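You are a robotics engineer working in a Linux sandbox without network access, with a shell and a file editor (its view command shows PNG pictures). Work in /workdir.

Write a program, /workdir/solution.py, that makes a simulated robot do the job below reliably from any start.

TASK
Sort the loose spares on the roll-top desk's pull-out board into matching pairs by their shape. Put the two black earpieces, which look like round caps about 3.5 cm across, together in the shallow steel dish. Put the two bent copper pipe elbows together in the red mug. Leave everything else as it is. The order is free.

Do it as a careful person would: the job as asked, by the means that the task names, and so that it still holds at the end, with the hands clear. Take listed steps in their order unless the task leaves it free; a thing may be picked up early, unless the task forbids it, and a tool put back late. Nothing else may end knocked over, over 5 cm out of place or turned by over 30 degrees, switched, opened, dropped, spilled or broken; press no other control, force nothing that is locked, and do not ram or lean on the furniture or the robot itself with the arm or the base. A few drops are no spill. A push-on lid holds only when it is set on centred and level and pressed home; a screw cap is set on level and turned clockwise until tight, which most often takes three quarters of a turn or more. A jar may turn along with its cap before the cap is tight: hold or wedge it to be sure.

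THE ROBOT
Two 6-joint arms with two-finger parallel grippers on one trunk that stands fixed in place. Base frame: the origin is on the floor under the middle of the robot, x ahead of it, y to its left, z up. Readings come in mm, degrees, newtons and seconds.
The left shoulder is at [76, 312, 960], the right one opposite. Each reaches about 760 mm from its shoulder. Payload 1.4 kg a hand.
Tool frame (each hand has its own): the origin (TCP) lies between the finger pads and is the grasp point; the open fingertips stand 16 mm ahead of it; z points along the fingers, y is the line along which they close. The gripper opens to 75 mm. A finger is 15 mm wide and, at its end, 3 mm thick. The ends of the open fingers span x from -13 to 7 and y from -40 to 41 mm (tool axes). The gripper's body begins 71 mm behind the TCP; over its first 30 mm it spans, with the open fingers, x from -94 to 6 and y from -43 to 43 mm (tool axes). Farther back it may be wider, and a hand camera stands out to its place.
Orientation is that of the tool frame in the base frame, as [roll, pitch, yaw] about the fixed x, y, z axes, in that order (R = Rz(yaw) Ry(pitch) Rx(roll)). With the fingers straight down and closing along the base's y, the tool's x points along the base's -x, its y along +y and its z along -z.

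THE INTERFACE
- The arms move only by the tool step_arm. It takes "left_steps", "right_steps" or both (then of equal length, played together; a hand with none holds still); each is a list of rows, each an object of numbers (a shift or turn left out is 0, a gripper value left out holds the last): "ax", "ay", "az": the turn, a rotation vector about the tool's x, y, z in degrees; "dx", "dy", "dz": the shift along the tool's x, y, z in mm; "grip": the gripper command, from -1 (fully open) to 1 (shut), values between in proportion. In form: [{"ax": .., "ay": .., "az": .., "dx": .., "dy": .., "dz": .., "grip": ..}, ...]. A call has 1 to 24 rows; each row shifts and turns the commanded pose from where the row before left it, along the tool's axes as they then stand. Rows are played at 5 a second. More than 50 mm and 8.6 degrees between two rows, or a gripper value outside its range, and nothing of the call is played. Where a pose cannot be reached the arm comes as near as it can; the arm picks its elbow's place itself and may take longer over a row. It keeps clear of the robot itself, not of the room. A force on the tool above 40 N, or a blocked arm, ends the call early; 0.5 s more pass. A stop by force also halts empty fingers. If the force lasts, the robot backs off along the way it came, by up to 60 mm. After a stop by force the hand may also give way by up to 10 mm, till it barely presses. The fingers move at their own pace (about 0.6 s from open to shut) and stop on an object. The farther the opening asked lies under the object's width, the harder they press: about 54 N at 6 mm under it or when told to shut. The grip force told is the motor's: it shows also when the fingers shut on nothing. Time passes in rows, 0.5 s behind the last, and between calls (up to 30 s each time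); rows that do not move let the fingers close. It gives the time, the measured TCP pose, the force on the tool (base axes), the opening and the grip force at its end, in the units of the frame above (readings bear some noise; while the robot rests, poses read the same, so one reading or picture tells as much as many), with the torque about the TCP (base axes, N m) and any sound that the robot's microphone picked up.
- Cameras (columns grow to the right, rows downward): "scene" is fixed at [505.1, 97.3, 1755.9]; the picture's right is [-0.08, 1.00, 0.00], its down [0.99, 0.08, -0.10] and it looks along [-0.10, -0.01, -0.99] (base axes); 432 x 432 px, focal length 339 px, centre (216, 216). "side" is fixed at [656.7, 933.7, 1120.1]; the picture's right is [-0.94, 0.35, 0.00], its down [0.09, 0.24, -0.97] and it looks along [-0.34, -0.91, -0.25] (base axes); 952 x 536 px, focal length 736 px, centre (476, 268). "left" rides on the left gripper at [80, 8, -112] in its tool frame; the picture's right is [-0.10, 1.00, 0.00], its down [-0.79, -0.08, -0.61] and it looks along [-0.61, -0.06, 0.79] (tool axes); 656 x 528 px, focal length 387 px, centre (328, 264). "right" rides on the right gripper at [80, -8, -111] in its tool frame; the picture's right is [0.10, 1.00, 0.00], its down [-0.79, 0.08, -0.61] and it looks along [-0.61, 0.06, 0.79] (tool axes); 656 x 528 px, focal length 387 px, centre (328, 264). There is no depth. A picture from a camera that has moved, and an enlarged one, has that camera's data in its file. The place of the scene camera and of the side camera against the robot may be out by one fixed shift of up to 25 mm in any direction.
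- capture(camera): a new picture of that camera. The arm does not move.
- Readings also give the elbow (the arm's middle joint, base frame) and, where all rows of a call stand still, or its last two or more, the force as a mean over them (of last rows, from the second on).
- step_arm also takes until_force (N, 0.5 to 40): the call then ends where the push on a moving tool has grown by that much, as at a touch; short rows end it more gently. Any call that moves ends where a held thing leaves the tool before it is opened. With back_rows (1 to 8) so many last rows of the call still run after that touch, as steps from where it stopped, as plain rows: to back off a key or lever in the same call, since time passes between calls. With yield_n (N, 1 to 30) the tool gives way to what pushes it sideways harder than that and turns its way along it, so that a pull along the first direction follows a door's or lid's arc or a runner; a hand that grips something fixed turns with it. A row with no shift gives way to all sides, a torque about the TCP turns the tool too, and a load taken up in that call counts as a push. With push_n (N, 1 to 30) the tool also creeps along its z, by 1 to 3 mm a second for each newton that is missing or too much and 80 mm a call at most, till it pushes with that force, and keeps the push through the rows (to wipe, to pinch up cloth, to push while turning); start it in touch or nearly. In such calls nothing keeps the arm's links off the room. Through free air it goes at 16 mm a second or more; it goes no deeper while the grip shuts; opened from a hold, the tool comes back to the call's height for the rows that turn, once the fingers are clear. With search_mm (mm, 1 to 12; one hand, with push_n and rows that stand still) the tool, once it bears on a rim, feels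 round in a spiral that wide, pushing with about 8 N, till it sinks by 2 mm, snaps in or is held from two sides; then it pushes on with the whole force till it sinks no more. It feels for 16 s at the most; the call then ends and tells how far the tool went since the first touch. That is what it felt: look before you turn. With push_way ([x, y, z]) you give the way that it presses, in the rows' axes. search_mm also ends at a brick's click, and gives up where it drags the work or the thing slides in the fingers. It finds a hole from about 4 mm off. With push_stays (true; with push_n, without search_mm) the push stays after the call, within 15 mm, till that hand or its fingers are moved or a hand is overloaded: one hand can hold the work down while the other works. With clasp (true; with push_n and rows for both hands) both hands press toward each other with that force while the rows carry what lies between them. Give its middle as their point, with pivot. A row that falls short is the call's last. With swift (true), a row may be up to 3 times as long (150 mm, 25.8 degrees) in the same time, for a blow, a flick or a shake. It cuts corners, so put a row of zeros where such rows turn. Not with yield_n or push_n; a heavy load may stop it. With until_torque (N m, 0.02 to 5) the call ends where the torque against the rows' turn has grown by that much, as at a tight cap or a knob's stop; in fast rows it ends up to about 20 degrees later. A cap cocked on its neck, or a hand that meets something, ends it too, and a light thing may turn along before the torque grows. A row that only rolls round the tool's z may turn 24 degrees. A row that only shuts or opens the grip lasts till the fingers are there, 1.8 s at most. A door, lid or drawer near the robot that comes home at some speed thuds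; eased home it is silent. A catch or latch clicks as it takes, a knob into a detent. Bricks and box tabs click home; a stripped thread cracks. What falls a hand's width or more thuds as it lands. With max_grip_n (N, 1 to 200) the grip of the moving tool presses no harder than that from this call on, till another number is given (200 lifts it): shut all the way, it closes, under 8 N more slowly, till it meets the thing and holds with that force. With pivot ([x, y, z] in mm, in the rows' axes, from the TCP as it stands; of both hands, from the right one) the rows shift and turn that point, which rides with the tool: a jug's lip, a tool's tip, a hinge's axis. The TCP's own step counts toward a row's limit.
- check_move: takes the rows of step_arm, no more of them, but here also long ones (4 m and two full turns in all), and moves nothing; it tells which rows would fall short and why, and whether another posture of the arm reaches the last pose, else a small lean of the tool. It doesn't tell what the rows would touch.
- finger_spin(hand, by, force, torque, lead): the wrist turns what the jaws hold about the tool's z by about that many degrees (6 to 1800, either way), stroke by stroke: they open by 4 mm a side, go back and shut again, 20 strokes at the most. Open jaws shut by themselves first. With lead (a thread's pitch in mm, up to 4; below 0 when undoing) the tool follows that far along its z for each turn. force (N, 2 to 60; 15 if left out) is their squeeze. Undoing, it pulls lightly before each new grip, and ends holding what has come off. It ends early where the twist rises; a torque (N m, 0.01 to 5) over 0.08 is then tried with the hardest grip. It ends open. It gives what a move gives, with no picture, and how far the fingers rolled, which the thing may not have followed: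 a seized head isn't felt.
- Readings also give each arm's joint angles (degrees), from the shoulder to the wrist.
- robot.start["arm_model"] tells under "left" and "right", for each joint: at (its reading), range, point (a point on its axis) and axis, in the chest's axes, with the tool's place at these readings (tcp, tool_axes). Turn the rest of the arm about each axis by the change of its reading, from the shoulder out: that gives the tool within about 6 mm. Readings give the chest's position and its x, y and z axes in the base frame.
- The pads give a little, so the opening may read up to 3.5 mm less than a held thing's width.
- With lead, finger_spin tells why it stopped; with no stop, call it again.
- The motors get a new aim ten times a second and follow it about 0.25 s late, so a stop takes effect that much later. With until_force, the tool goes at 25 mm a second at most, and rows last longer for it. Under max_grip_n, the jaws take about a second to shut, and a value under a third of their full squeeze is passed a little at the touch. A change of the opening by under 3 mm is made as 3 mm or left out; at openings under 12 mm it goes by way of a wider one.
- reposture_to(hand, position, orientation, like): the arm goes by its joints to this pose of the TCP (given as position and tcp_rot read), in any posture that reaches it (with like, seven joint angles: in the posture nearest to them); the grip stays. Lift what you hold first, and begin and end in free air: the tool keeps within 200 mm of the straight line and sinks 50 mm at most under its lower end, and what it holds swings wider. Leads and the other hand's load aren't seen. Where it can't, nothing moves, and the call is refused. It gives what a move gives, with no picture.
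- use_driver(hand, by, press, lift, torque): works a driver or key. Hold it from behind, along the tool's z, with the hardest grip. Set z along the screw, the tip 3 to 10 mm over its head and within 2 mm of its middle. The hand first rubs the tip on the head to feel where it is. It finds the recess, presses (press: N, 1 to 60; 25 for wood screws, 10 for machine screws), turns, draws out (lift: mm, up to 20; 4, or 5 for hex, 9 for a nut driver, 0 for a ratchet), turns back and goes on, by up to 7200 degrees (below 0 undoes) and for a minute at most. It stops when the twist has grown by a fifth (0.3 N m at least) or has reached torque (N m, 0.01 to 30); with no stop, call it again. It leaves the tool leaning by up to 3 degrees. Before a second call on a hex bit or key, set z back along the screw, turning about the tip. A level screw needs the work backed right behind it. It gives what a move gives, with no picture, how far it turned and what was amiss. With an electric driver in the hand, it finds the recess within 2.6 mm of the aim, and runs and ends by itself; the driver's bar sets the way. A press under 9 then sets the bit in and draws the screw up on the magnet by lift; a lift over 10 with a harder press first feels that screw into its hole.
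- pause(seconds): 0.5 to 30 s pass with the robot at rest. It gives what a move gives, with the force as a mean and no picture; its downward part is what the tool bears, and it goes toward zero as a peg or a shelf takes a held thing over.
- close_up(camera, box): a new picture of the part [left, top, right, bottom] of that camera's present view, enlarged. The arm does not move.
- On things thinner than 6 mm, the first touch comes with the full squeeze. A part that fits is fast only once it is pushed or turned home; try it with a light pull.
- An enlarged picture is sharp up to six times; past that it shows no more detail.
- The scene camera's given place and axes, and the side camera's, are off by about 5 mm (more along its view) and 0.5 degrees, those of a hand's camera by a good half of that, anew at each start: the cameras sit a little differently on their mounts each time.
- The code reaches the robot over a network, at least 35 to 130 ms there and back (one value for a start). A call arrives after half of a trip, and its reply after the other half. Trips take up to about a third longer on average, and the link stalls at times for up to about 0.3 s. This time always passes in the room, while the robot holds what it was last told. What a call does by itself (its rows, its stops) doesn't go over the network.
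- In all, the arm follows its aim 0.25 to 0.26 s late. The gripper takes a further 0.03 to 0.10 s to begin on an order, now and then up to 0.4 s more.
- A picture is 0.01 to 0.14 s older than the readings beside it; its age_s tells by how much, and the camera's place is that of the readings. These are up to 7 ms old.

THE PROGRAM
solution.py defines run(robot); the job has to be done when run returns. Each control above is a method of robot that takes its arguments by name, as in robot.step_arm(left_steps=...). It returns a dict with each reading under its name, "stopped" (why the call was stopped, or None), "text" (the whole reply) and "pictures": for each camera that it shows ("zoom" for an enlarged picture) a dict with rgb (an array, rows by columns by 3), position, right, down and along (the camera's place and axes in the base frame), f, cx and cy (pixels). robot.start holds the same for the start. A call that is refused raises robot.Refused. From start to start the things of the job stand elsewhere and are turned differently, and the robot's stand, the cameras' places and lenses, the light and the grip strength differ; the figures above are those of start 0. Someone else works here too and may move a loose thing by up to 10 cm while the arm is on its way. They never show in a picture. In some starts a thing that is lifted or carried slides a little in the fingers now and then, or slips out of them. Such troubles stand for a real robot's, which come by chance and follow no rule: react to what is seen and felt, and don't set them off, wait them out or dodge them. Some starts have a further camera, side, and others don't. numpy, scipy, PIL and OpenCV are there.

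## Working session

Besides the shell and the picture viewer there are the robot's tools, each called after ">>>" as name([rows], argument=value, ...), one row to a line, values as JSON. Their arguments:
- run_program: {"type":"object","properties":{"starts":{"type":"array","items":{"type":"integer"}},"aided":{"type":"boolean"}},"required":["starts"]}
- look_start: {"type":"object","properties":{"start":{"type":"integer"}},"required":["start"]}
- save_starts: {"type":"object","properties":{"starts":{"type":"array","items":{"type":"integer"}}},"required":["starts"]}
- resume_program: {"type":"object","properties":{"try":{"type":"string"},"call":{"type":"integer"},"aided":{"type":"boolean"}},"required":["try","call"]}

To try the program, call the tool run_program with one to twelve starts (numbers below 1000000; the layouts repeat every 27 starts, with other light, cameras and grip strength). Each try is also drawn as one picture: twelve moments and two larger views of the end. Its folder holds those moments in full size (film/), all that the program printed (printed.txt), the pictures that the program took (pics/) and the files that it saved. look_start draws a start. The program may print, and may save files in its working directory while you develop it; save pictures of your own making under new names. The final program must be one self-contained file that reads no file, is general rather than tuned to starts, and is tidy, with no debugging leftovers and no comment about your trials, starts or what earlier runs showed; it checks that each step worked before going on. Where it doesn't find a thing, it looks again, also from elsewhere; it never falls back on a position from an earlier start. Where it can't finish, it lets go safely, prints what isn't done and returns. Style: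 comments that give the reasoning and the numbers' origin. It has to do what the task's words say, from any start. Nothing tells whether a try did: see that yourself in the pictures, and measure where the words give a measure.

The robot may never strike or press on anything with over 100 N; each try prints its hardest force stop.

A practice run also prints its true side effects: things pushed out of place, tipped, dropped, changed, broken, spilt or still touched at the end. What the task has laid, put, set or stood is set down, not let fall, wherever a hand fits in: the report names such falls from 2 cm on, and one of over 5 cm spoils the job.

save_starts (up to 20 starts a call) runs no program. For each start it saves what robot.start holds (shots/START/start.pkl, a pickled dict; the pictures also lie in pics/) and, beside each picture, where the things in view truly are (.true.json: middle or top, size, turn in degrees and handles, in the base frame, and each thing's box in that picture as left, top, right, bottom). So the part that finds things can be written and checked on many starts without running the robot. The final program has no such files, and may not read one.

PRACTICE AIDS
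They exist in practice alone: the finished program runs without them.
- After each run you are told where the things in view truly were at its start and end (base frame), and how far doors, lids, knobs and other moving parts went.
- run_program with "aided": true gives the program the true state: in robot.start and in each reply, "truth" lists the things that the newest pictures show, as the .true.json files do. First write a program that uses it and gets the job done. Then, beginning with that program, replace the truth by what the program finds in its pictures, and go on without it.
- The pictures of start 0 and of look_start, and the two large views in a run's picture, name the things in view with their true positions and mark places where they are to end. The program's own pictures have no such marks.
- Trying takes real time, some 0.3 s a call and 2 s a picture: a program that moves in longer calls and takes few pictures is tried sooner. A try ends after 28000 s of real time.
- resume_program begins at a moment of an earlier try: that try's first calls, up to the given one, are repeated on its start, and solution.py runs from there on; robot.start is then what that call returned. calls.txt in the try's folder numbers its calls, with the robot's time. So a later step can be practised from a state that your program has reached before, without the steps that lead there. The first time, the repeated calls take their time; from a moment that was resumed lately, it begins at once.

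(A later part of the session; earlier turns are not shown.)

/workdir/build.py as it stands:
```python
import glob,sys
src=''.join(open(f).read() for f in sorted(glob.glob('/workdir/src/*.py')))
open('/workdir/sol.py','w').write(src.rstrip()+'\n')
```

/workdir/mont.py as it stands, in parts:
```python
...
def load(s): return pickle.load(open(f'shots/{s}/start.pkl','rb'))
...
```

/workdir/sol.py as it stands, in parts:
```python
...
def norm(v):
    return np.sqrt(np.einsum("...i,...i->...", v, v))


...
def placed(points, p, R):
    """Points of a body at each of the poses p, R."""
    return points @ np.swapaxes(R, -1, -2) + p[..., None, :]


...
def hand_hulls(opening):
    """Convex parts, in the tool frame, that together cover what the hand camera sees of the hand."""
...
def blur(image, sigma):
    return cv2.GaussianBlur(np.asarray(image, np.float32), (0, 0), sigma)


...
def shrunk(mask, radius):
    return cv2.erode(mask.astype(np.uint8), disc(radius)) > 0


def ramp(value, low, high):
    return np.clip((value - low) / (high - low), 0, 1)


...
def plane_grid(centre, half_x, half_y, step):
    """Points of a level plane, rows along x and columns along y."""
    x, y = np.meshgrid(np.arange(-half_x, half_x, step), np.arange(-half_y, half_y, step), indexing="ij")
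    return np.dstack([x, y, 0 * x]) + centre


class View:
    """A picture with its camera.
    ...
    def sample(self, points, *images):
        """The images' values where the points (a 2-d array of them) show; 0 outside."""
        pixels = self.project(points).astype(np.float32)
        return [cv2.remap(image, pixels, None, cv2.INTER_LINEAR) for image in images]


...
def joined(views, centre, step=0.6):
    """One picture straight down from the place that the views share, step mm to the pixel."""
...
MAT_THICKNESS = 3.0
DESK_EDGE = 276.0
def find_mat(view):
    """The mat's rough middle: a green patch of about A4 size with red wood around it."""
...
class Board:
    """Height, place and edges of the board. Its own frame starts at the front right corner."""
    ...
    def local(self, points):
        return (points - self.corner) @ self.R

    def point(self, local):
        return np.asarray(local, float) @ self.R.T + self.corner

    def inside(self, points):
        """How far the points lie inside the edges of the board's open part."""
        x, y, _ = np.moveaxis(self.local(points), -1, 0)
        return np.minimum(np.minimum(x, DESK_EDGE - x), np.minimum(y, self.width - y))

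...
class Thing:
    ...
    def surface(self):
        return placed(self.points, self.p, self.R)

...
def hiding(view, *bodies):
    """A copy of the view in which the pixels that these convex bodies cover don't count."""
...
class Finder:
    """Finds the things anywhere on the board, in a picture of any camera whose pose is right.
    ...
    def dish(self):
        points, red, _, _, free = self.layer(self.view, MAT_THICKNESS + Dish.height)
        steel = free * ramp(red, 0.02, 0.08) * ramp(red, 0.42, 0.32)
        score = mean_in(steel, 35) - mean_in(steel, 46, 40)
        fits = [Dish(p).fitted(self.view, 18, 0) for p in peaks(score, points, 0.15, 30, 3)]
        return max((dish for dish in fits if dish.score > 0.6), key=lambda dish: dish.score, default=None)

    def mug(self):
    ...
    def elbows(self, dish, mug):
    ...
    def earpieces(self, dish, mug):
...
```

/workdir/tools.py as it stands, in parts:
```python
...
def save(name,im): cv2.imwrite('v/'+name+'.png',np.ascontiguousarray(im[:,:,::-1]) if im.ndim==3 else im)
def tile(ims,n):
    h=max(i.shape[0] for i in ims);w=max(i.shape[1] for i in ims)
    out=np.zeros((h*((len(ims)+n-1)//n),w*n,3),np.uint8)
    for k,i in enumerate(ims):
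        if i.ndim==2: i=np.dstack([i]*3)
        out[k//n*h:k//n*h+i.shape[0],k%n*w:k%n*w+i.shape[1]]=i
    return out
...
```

```bash
cd /workdir && cat explib.py; cat t2.py; tail -80 solution.py
```

```text
import pickle
np.set_printoptions(precision=1,suppress=True,linewidth=200)
def proj(p,P):
    d=np.array(P,float)-p['position']; z=d@p['along']
    return np.stack([p['cx']+p['f']*(d@p['right'])/z,p['cy']+p['f']*(d@p['down'])/z],-1)
def pose(r,h): return np.array(r[h+'_position'],float),Rot.from_euler('xyz',r[h+'_tcp_rot'],degrees=True).as_matrix()
def down(yaw,pitch=0,roll=0):
    return rot(2,yaw)@rot(1,-pitch)@rot(2,roll)@FLIP
def ok(q,m=3): return bool(np.all(q>LO+m)&np.all(q<HI-m)&(q[2]>24))
def row(p0,R0,p1,R1):
    rv=Rot.from_matrix(R0.T@R1).as_rotvec(degrees=True); d=R0.T@(p1-p0)
    return dict(zip(('dx','dy','dz','ax','ay','az'),map(float,[*d,*rv])))
LOG=[]
class Arm:
    def __init__(s,robot,h):
        s.robot=robot;s.h=h;s.r=robot.start; s.p,s.R=pose(s.r,h); s.cp,s.cR=s.p.copy(),s.R.copy()
    def step(s,rs,**kw):
        for i in range(0,len(rs),24):
            s.r=s.robot.step_arm(**{s.h+'_steps':rs[i:i+24]},**kw)
            if s.r['stopped']: print('STOP',s.r['stopped']); break
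        s.p,s.R=pose(s.r,s.h)
        LOG.append(dict(kind='move',hand=s.h,cp=s.cp,cR=s.cR,r={k:v for k,v in s.r.items() if k!='pictures'}))
        return s.r
    def through(s,poses,**kw):
        rs=[]
        for p,R in poses:
            rs.append(row(s.cp,s.cR,p,R)); s.cp,s.cR=p,R
        return s.step(rs,**kw)
    def joint(s,q,step=30,turn=6):
        q0=ik(s.h,s.cp,s.cR); n=1
        while True:
            P,R=fk(s.h,q0+(q-q0)*np.linspace(0,1,n+1)[:,None])
            if np.linalg.norm(np.diff(P,axis=0),axis=1).max()<step and np.degrees(Rot.from_matrix(R[1:]@R[:-1].transpose(0,2,1)).magnitude().max())<turn: break
            n+=1
        return s.through(list(zip(P[1:],R[1:])))
    def line(s,p,R=None,step=20,turn=6,**kw):
        p=np.array(p,float); R=s.cR if R is None else R
        rv=Rot.from_matrix(R@s.cR.T).as_rotvec()
        n=int(max(1,np.ceil(np.linalg.norm(p-s.cp)/step),np.ceil(np.degrees(np.linalg.norm(rv))/turn)))
        return s.through([(s.cp+(p-s.cp)*t,Rot.from_rotvec(rv*t).as_matrix()@s.cR) for t in np.linspace(0,1,n+1)[1:]],**kw)
    def settle(s,p,R,n=3):
        for i in range(n):
            s.line(s.cp+(np.array(p)-s.p)*0.9,Rot.from_rotvec(Rot.from_matrix(R@s.R.T).as_rotvec()*0.7).as_matrix()@s.cR)
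    def grip(s,w,**kw): return s.step([{'grip':float(1-2*w/75)}],**kw)
    def park(s): s.joint(ik(s.h,np.array([230,330*SIDE[s.h],1020.]),down(0)))
    def snap(s,cam=None):
        cam=cam or s.h
        r=s.robot.capture(camera=cam)
        LOG.append(dict(kind='pic',cam=cam,hand=s.h,pic=r['pictures'][cam],r={k:v for k,v in s.r.items() if k!='pictures'}))
    def say(s,t=''):
        print(t,s.h,'t',s.r['t'],'p',s.p,'err',s.p-s.cp,'F',s.r[s.h+'_force'],'w',s.r[s.h+'_width'],s.r[s.h+'_finger_force'],s.r['stopped'])
def zoom(robot,cam,P,half):
    p=robot.start['pictures'][cam]
    H,W=p['rgb'].shape[:2]
    uv=proj(p,P); h=half*p['f']/((np.array(P)-p['position'])@p['along'])
    b=[int(max(0,uv[0]-h)),int(max(0,uv[1]-h)),int(min(W,uv[0]+h)),int(min(H,uv[1]+h))]
    q=robot.close_up(camera=cam,box=b)['pictures']['zoom']
    LOG.append(dict(kind='zoom',cam=cam,pic=q))
    return q
def things(r):
    T={}
    for t in r['truth']: T.setdefault(t['name'],[]).append(t)
    return T
from tools import *
import sol as S
def pose(r,h): return np.array(r[h+'_position'],float),Rot.from_euler('xyz',r[h+'_tcp_rot'],degrees=True).as_matrix()
ims=[]
for s in(2,7):
    L=pickle.load(open(f'runs/005_start{s}/log.pkl','rb'))
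    for h in('left','right'):
        E=[e for e in L if e.get('cam')==h]
        C=[]
        for e in E:
            p,R=pose(e['r'],h); v=S.View(e['pic']); C.append([*((v.pos-p)@R),*S.turn_of(R.T@v.R)])
        print(h,np.round(np.mean(C,0),2).tolist(),np.round(np.std(C,0),2).tolist())
        e=E[2];p,R=pose(e['r'],h); v=S.View(e['pic']); im=v.rgb.copy()
        for hull in S.hand_hulls(e['r'][h+'_width']):
            cv2.polylines(im,[cv2.convexHull(v.project(S.placed(hull,p,R)).round().astype(np.int32))],True,(0,255,255))
        ims.append(im[130:])
save('a',tile(ims,2))
    rv=Rot.from_matrix(R0.T@R1).as_rotvec(degrees=True); d=R0.T@(p1-p0)
    return dict(zip(('dx','dy','dz','ax','ay','az'),map(float,[*d,*rv])))
LOG=[]
class Arm:
    def __init__(s,robot,h):
        s.robot=robot;s.h=h;s.r=robot.start; s.p,s.R=pose(s.r,h); s.cp,s.cR=s.p.copy(),s.R.copy()
    def step(s,rs,**kw):
        for i in range(0,len(rs),24):
            s.r=s.robot.step_arm(**{s.h+'_steps':rs[i:i+24]},**kw)
            if s.r['stopped']: print('STOP',s.r['stopped']); break
        s.p,s.R=pose(s.r,s.h)
        LOG.append(dict(kind='move',hand=s.h,cp=s.cp,cR=s.cR,r={k:v for k,v in s.r.items() if k!='pictures'}))
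        return s.r
    def through(s,poses,**kw):
        rs=[]
        for p,R in poses:
            rs.append(row(s.cp,s.cR,p,R)); s.cp,s.cR=p,R
        return s.step(rs,**kw)
    def joint(s,q,step=30,turn=6):
        q0=ik(s.h,s.cp,s.cR); n=1
        while True:
            P,R=fk(s.h,q0+(q-q0)*np.linspace(0,1,n+1)[:,None])
            if np.linalg.norm(np.diff(P,axis=0),axis=1).max()<step and np.degrees(Rot.from_matrix(R[1:]@R[:-1].transpose(0,2,1)).magnitude().max())<turn: break
            n+=1
        return s.through(list(zip(P[1:],R[1:])))
    def line(s,p,R=None,step=20,turn=6,**kw):
        p=np.array(p,float); R=s.cR if R is None else R
        rv=Rot.from_matrix(R@s.cR.T).as_rotvec()
        n=int(max(1,np.ceil(np.linalg.norm(p-s.cp)/step),np.ceil(np.degrees(np.linalg.norm(rv))/turn)))
        return s.through([(s.cp+(p-s.cp)*t,Rot.from_rotvec(rv*t).as_matrix()@s.cR) for t in np.linspace(0,1,n+1)[1:]],**kw)
    def settle(s,p,R,n=3):
        for i in range(n):
            s.line(s.cp+(np.array(p)-s.p)*0.9,Rot.from_rotvec(Rot.from_matrix(R@s.R.T).as_rotvec()*0.7).as_matrix()@s.cR)
    def grip(s,w,**kw): return s.step([{'grip':float(1-2*w/75)}],**kw)
    def park(s): s.joint(ik(s.h,np.array([230,330*SIDE[s.h],1020.]),down(0)))
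    def snap(s,cam=None):
        cam=cam or s.h
        r=s.robot.capture(camera=cam)
        LOG.append(dict(kind='pic',cam=cam,hand=s.h,pic=r['pictures'][cam],r={k:v for k,v in s.r.items() if k!='pictures'}))
    def say(s,t=''):
        print(t,s.h,'t',s.r['t'],'p',s.p,'err',s.p-s.cp,'F',s.r[s.h+'_force'],'w',s.r[s.h+'_width'],s.r[s.h+'_finger_force'],s.r['stopped'])
def zoom(robot,cam,P,half):
    p=robot.start['pictures'][cam]
    H,W=p['rgb'].shape[:2]
    uv=proj(p,P); h=half*p['f']/((np.array(P)-p['position'])@p['along'])
    b=[int(max(0,uv[0]-h)),int(max(0,uv[1]-h)),int(min(W,uv[0]+h)),int(min(H,uv[1]+h))]
    q=robot.close_up(camera=cam,box=b)['pictures']['zoom']
    LOG.append(dict(kind='zoom',cam=cam,pic=q))
    return q
def things(r):
    T={}
    for t in r['truth']: T.setdefault(t['name'],[]).append(t)
    return T
def run(robot):
    T=things(robot.start)
    e=min(T['copper elbow'],key=lambda t:t['centre'][1]); m=T['mug'][0]
    M=np.array(m['centre'])-19*rot(2,m['yaw'])[:,0]
    Re=rot(2,e['yaw']); bend=np.array(e['centre'])+Re@[10.5,-10.5,0]
    a=Arm(robot,'right'); Arm(robot,'left').park()
    best=None
    for leg in(-Re[:,0],Re[:,1]):
        g=bend+leg*21; az=np.degrees(np.arctan2(leg[1],leg[0]))
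        for yaw in(az,az+180):
            for th in range(0,45,5):
                R=down(yaw,th); p=g-R[:,2]*10
                if ok(ik('right',p,R)) and ok(ik('right',p+[0,0,40],R)) and (best is None or th<best[0]): best=(th,p,R,yaw)
    th,p,R,yaw=best; print(th,p,yaw)
    hi=down(yaw,th)
    a.joint(ik('right',np.array([450,-150,950.]),down(20,20)))
    a.joint(ik('right',np.array([p[0]-30,p[1],900.]),down(20,30,yaw-20 if abs(yaw-20)<118 else 0)))
    a.joint(ik('right',p+[0,0,40],R)); a.grip(45); a.settle(p+[0,0,40],R); a.snap()
    a.line(a.cp+[0,0,-40],step=10); a.settle(p,R); a.say(); a.snap()
    a.grip(0,max_grip_n=30); a.say(); a.snap(); zoom(robot,'side',p,80)
    a.line(a.cp+[0,0,40],step=10)
    a.joint(ik('right',np.array([p[0]-30,p[1],900.]),down(20,30,yaw-20 if abs(yaw-20)<118 else 0)))
    R=down(30,5); t=np.array([M[0],M[1],870])+R[:,0]*0
    a.joint(ik('right',t,R)); a.settle(t,R); a.snap(); a.say()
    t[2]=832; a.line(a.cp+[0,0,-38],step=10); a.settle(t,R); a.snap(); a.say(); zoom(robot,'side',t,80)
    print(a.grip(28)['text'][:1000].count('thud')); a.snap()
    a.line(a.cp+[0,0,40]); a.snap(); a.park(); zoom(robot,'scene',M,70)
```

View /workdir/start0/pics/000_side.png

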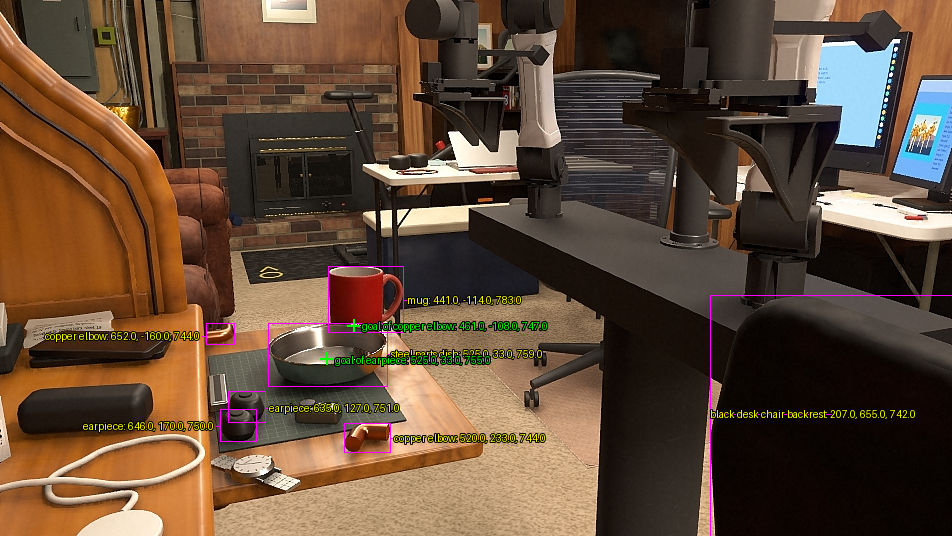

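```bash
cd /workdir && python3 build.py && python3 t1.py && ls runs runs/005_start2 && python3 - <<'E'
from tools import *
L=pickle.load(open('runs/005_start2/log.pkl','rb'))
ims=[e['pic']['rgb'] for e in L if e.get('cam') in('left','right')]
save('b',cv2.resize(tile(ims[::2][:16],4),None,fx=0.6,fy=0.6,interpolation=cv2.INTER_AREA))
print(L[0]['r'].keys() if 'r' in L[0] else L[0].keys())
E
```

```text
2 2.1003572940826416 dish [ 7.7 -1.2 31.1] mug [ 5.7 -5.3 58.1] -108.00000000000001
  elbow [520.2 250.2 754.1] [ 7.2 -0.8 10.1] 89.0
  elbow [ 638.6 -152.3  754.1] [ 6.6 -1.3 10.1] 90.0
  ear [654.4 168.5 760.6] [ 7.4 -1.5 10.6] 1.0
  ear [642.2 126.  760.6] [ 7.2 -1.   9.6] -6.0
7 2.225391387939453 dish [ 3.6  0.5 33.5] mug [ 2.6 -3.  60.5] -91.99999999999999
  elbow [501.9 239.9 756.5] [ 3.9  1.9 12.5] 90.0
  elbow [ 697.8 -109.5  756.5] [ 2.8  0.5 12.5] 93.0
  ear [688.6 128.  763. ] [ 3.6  1.  12. ] 3.0
  ear [700.3 170.7 763. ] [ 4.3  0.7 13. ] -1.0
11 2.0242693424224854 dish [-6.4  9.4 31.1] mug [-7.8  5.3 58.1] -144.0
  elbow [483.6 298.9 754.1] [-8.4  9.9 10.1] 89.99999999999999
  elbow [572.5 -84.9 754.1] [-5.5 10.1 10.1] 89.99999999999999
  ear [589.2 229.4 760.6] [-7.8  9.4 10.6] -1.0
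  ear [577.4 186.6 760.6] [-7.6  9.6  9.6] -2.0
  ear [409.  128.3 757.6] [-176.   -48.7    6.6] -63.0
runs:
003_start2
004_start2
005_start11
005_start2
005_start7
006_start1

runs/005_start2:
calls.txt
film
film.png
log.pkl
pics
printed.txt
solution.py
dict_keys(['stopped', 'text', 't', 'left_position', 'left_tcp_rot', 'left_force', 'left_torque', 'left_width', 'left_finger_force', 'left_joint angles', 'left_elbow', 'right_position', 'right_tcp_rot', 'right_force', 'right_torque', 'right_width', 'right_finger_force', 'right_joint angles', 'right_elbow', 'chest position', 'chest axes', 'truth', 'arm_model'])
```

View /workdir/v/b.png

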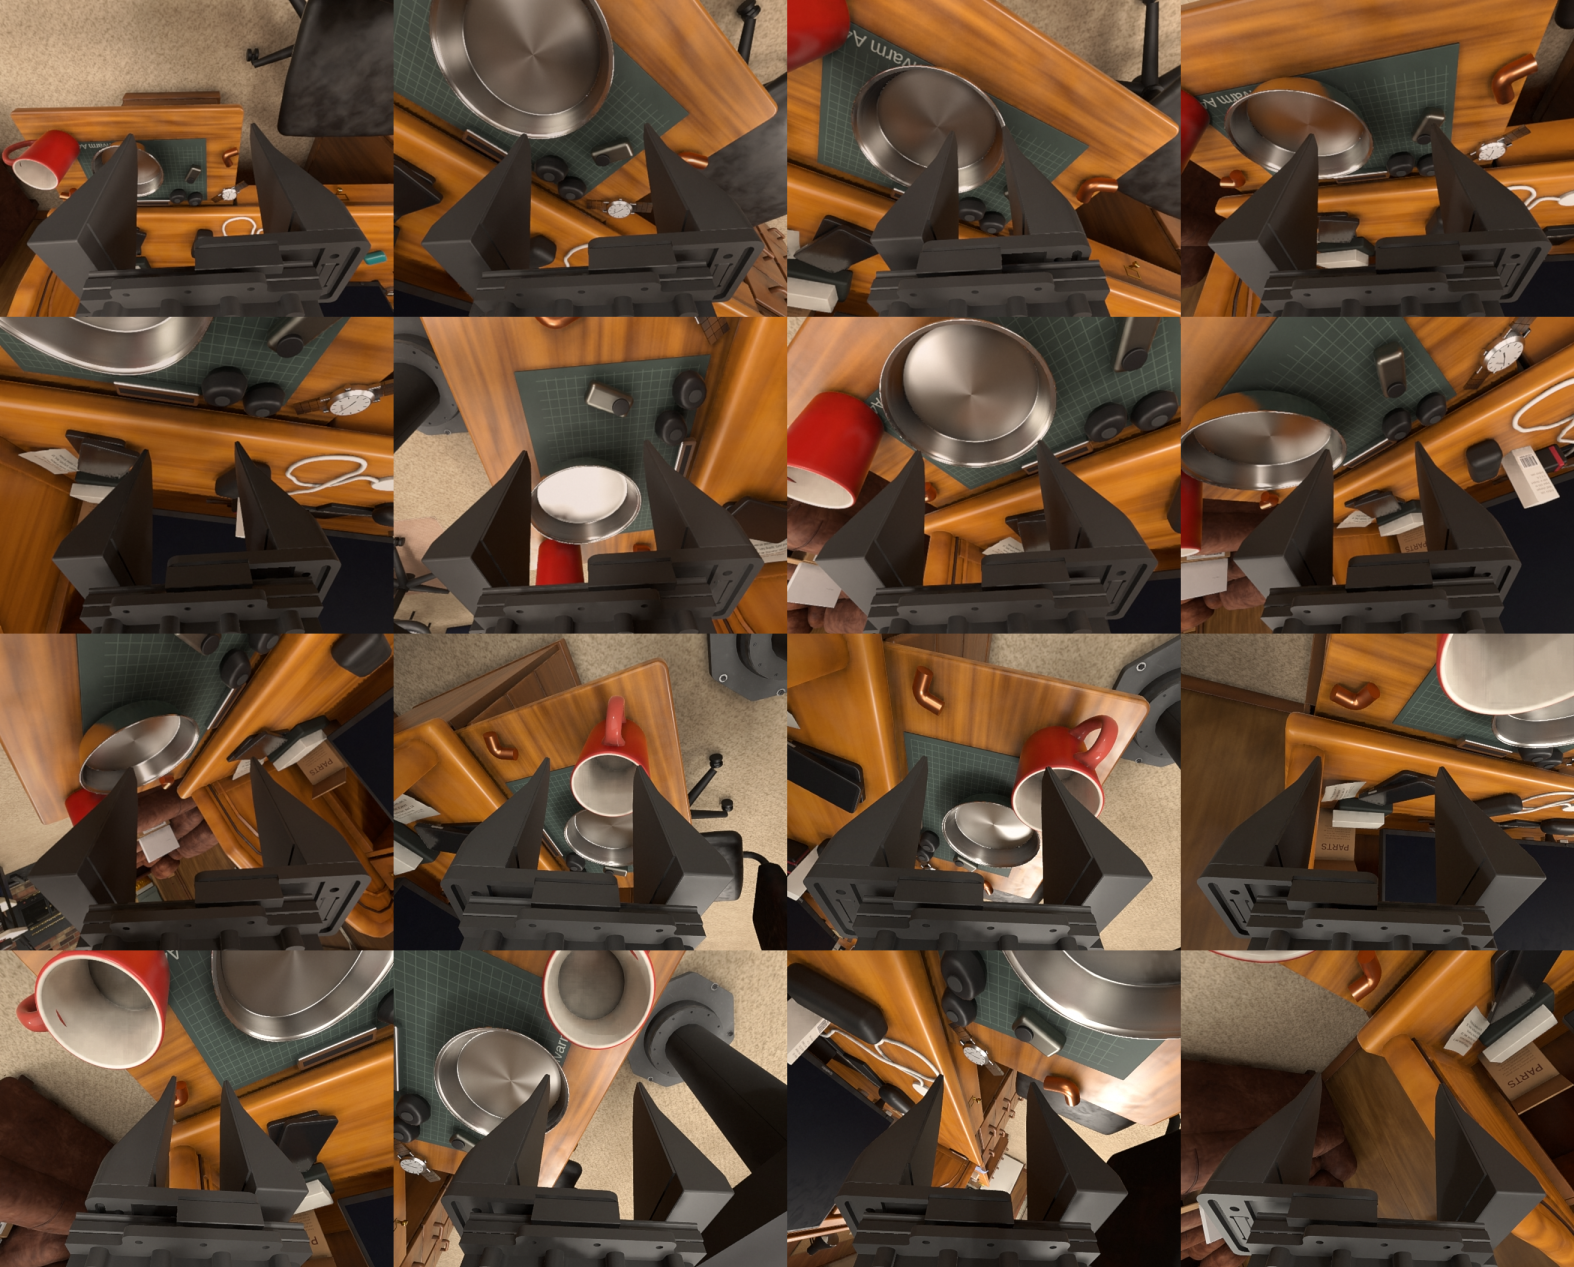

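View /workdir/v/a.png

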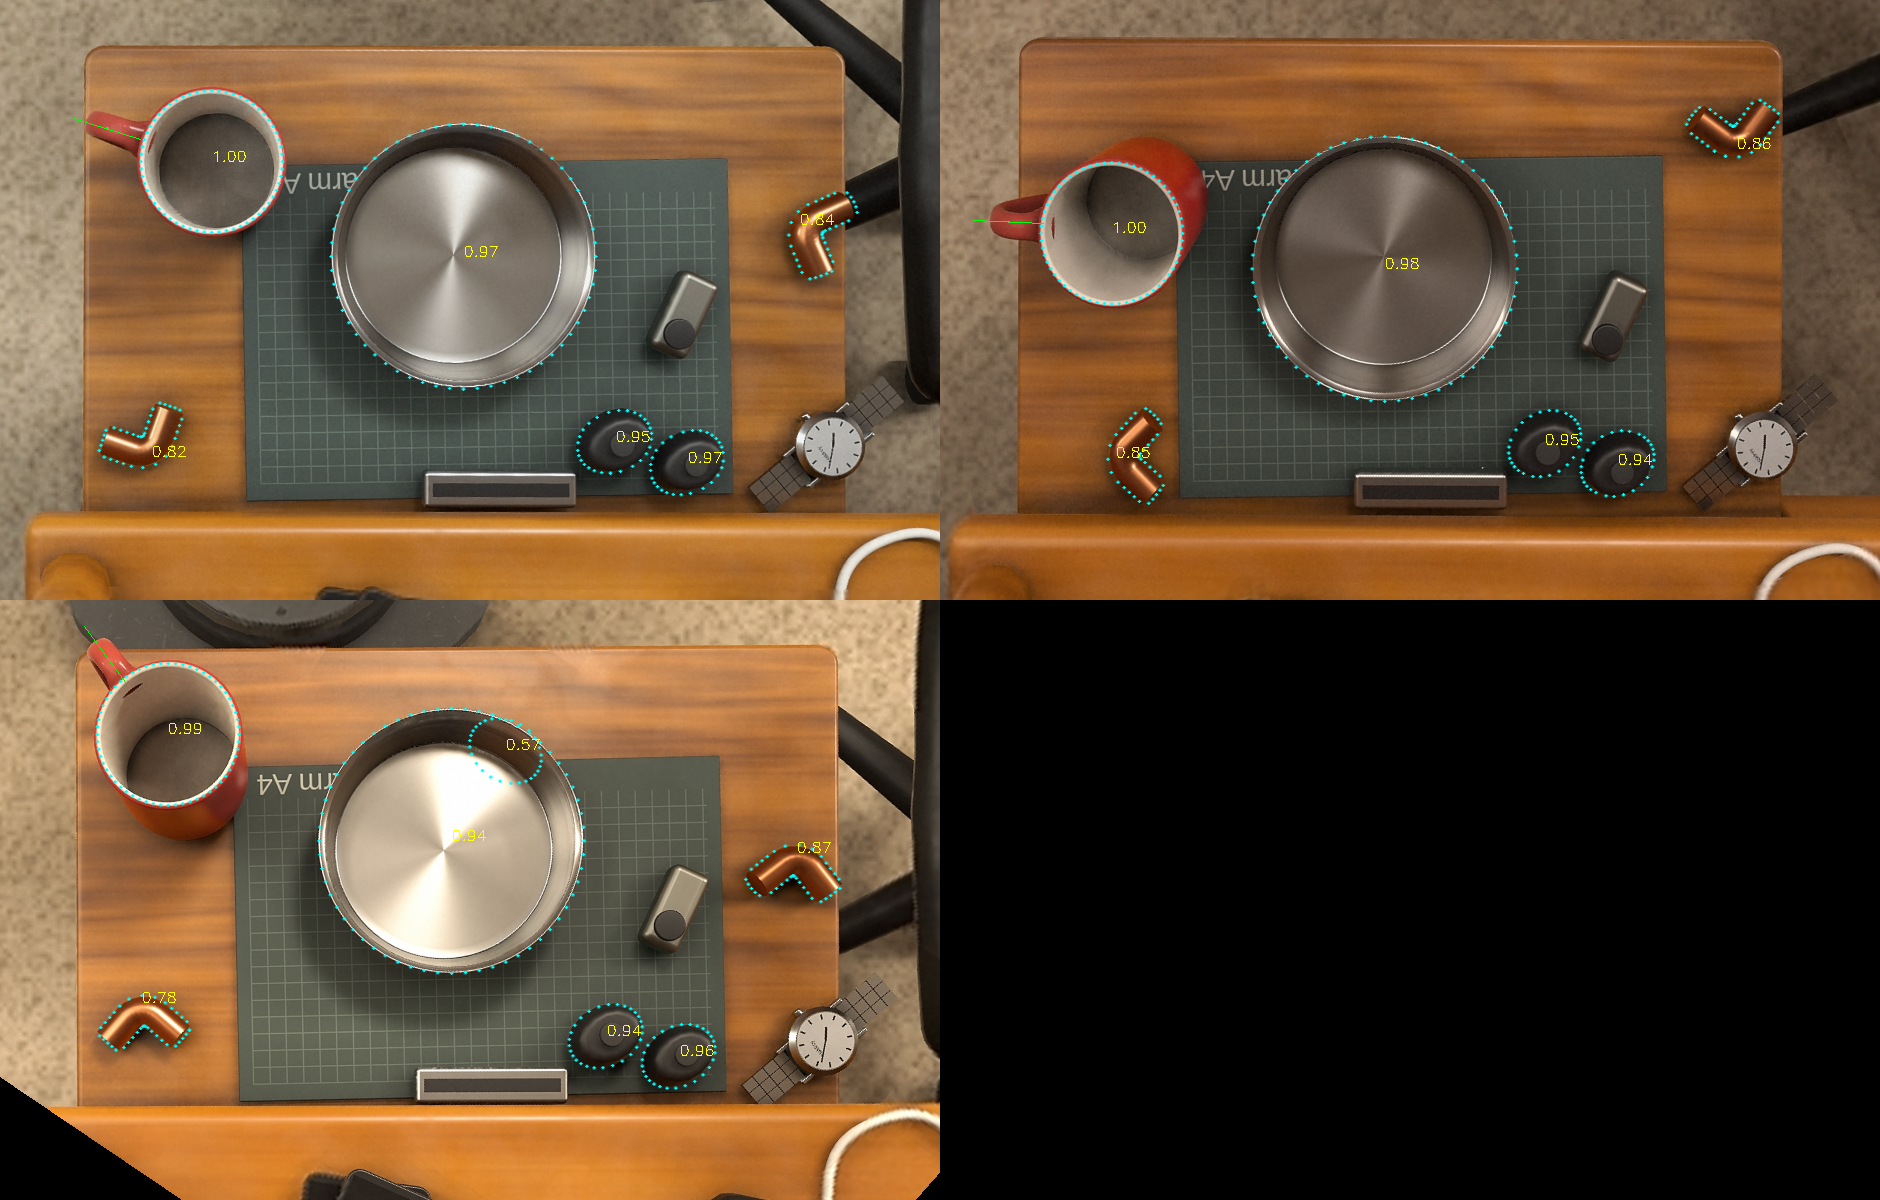

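```bash
cd /workdir && cat > src/g_chart.py <<'E'
# ---------------------------------------------------------------- where the hand really is

def texture(image, weight, sigma, faint):
    """The image's detail of about sigma pixels, at even contrast, from the weighted pixels alone.

    Detail fainter than faint is taken for grain and not raised.
    """
    def smooth(values, width):
        return blur(values * weight, width) / (blur(weight, width) + 1e-3)

    image = image - (image * weight).sum() / (weight.sum() + 1e-3)
    detail = smooth(image, sigma) - smooth(image, 3 * sigma)
    return detail / np.sqrt(smooth(detail ** 2, 5 * sigma) + faint ** 2)


class Chart:
    """The bare board as the scene camera shows it, to lay hand pictures over."""

    # From coarse to fine: the grid's step and the size of the detail, in mm.
    LEVELS = ((4.0, 5.0), (2.0, 2.6), (1.0, 1.2))

    def __init__(self, board, top, bodies):
        self.board, self.bodies, self.levels = board, bodies, []
        top = hiding(top, *bodies)
        for step, size in self.LEVELS:
            points = board.point(plane_grid(np.array([128, board.width / 2, 0]), 152, 252, step))
            red, = top.sample(points, top.red)
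            points[..., 2] += MAT_THICKNESS * ramp(blur(red, 2 / step) - board.mat_red, 0.3, 0.15)
            red, grey, free = top.sample(points, blur(top.red, step / 1.5), blur(top.grey, step / 1.5), top.free)
            # The floor beside the board counts only at the coarsest level, where the edges matter most.
            within = (board.inside(points) > (-20 if step > 3 else 3)) & (board.local(points)[..., 0] < DESK_EDGE - 6)
            self.levels.append((points, red, grey, shrunk(free > 0.99, 3 / step) & within))

    def textures(self, view, level, shared=True):
        step, size = self.LEVELS[level]
        points, red, grey, valid = self.levels[level]
        sight = points - view.pos
        footprint = norm(sight) ** 2 / view.f / np.abs(sight[..., 2])
        hand_red, hand_grey, free = hiding(view, *self.bodies).sample(points, view.red, view.grey, view.free)
        seen = shrunk(free > 0.99, 2) & (footprint < 2 * size)
        weight = (seen & valid).astype(np.float32)
        pairs = [(texture(a, weight, size / step, faint), texture(b, weight, size / step, faint))
                 for a, b, faint in ((hand_red, red, 0.012), (hand_grey, grey, 0.012))]
        return pairs, weight
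E
cat > reg0.py <<'E'
from tools import *
import sol as S,time
from sol import *
def pose(r,h): return np.array(r[h+'_position'],float),Rot.from_euler('xyz',r[h+'_tcp_rot'],degrees=True).as_matrix()
def load(s,run='005'):
    L=pickle.load(open(f'runs/{run}_start{s}/log.pkl','rb'))
    Z=[S.View(e['pic']) for e in L if e.get('cam')=='scene']
    m,c=S.find_mat(Z[0]); top=S.joined(Z,m+(-20,-10,0)); b=S.Board(top,m)
    F=S.Finder(b,top,b.mat_red,b.mat_grey); d=F.dish(); g=F.mug(); el=F.elbows(d,g); ea=F.earpieces(d,g)[:2]
    return L,top,b,d,g,el,ea
def handview(e):
    h=e['cam'];p,R=pose(e['r'],h); v=S.View(e['pic'])
    v=hiding(v,*[placed(x,p,R) for x in hand_hulls(e['r'][h+'_width'])]); v.free=shrunk(v.free>0.5,10).astype(np.float32)
    return v,p,R
if __name__=='__main__':
    L,top,b,d,g,el,ea=load(2)
    ch=Chart(b,top,[t.surface() for t in [d,g]+el+ea]+[placed(g.handle,g.p,g.R)])
    E=[e for e in L if e.get('cam') in('left','right')]
    ims=[]
    for e in (E[2],E[6],E[22]):
        v,p,R=handview(e)
        for lv in range(3):
            pairs,w=ch.textures(v,lv)
            for a,c in pairs:
                im=np.dstack([a,c,c])*w[...,None]*50+128
                ims.append(cv2.resize(np.clip(im,0,255).astype(np.uint8),(504,304)))
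    save('a',tile([ims[i*6+j] for j in range(6) for i in range(3)],3))
E
python3 build.py && python3 reg0.py
```

```text
(no output)
```

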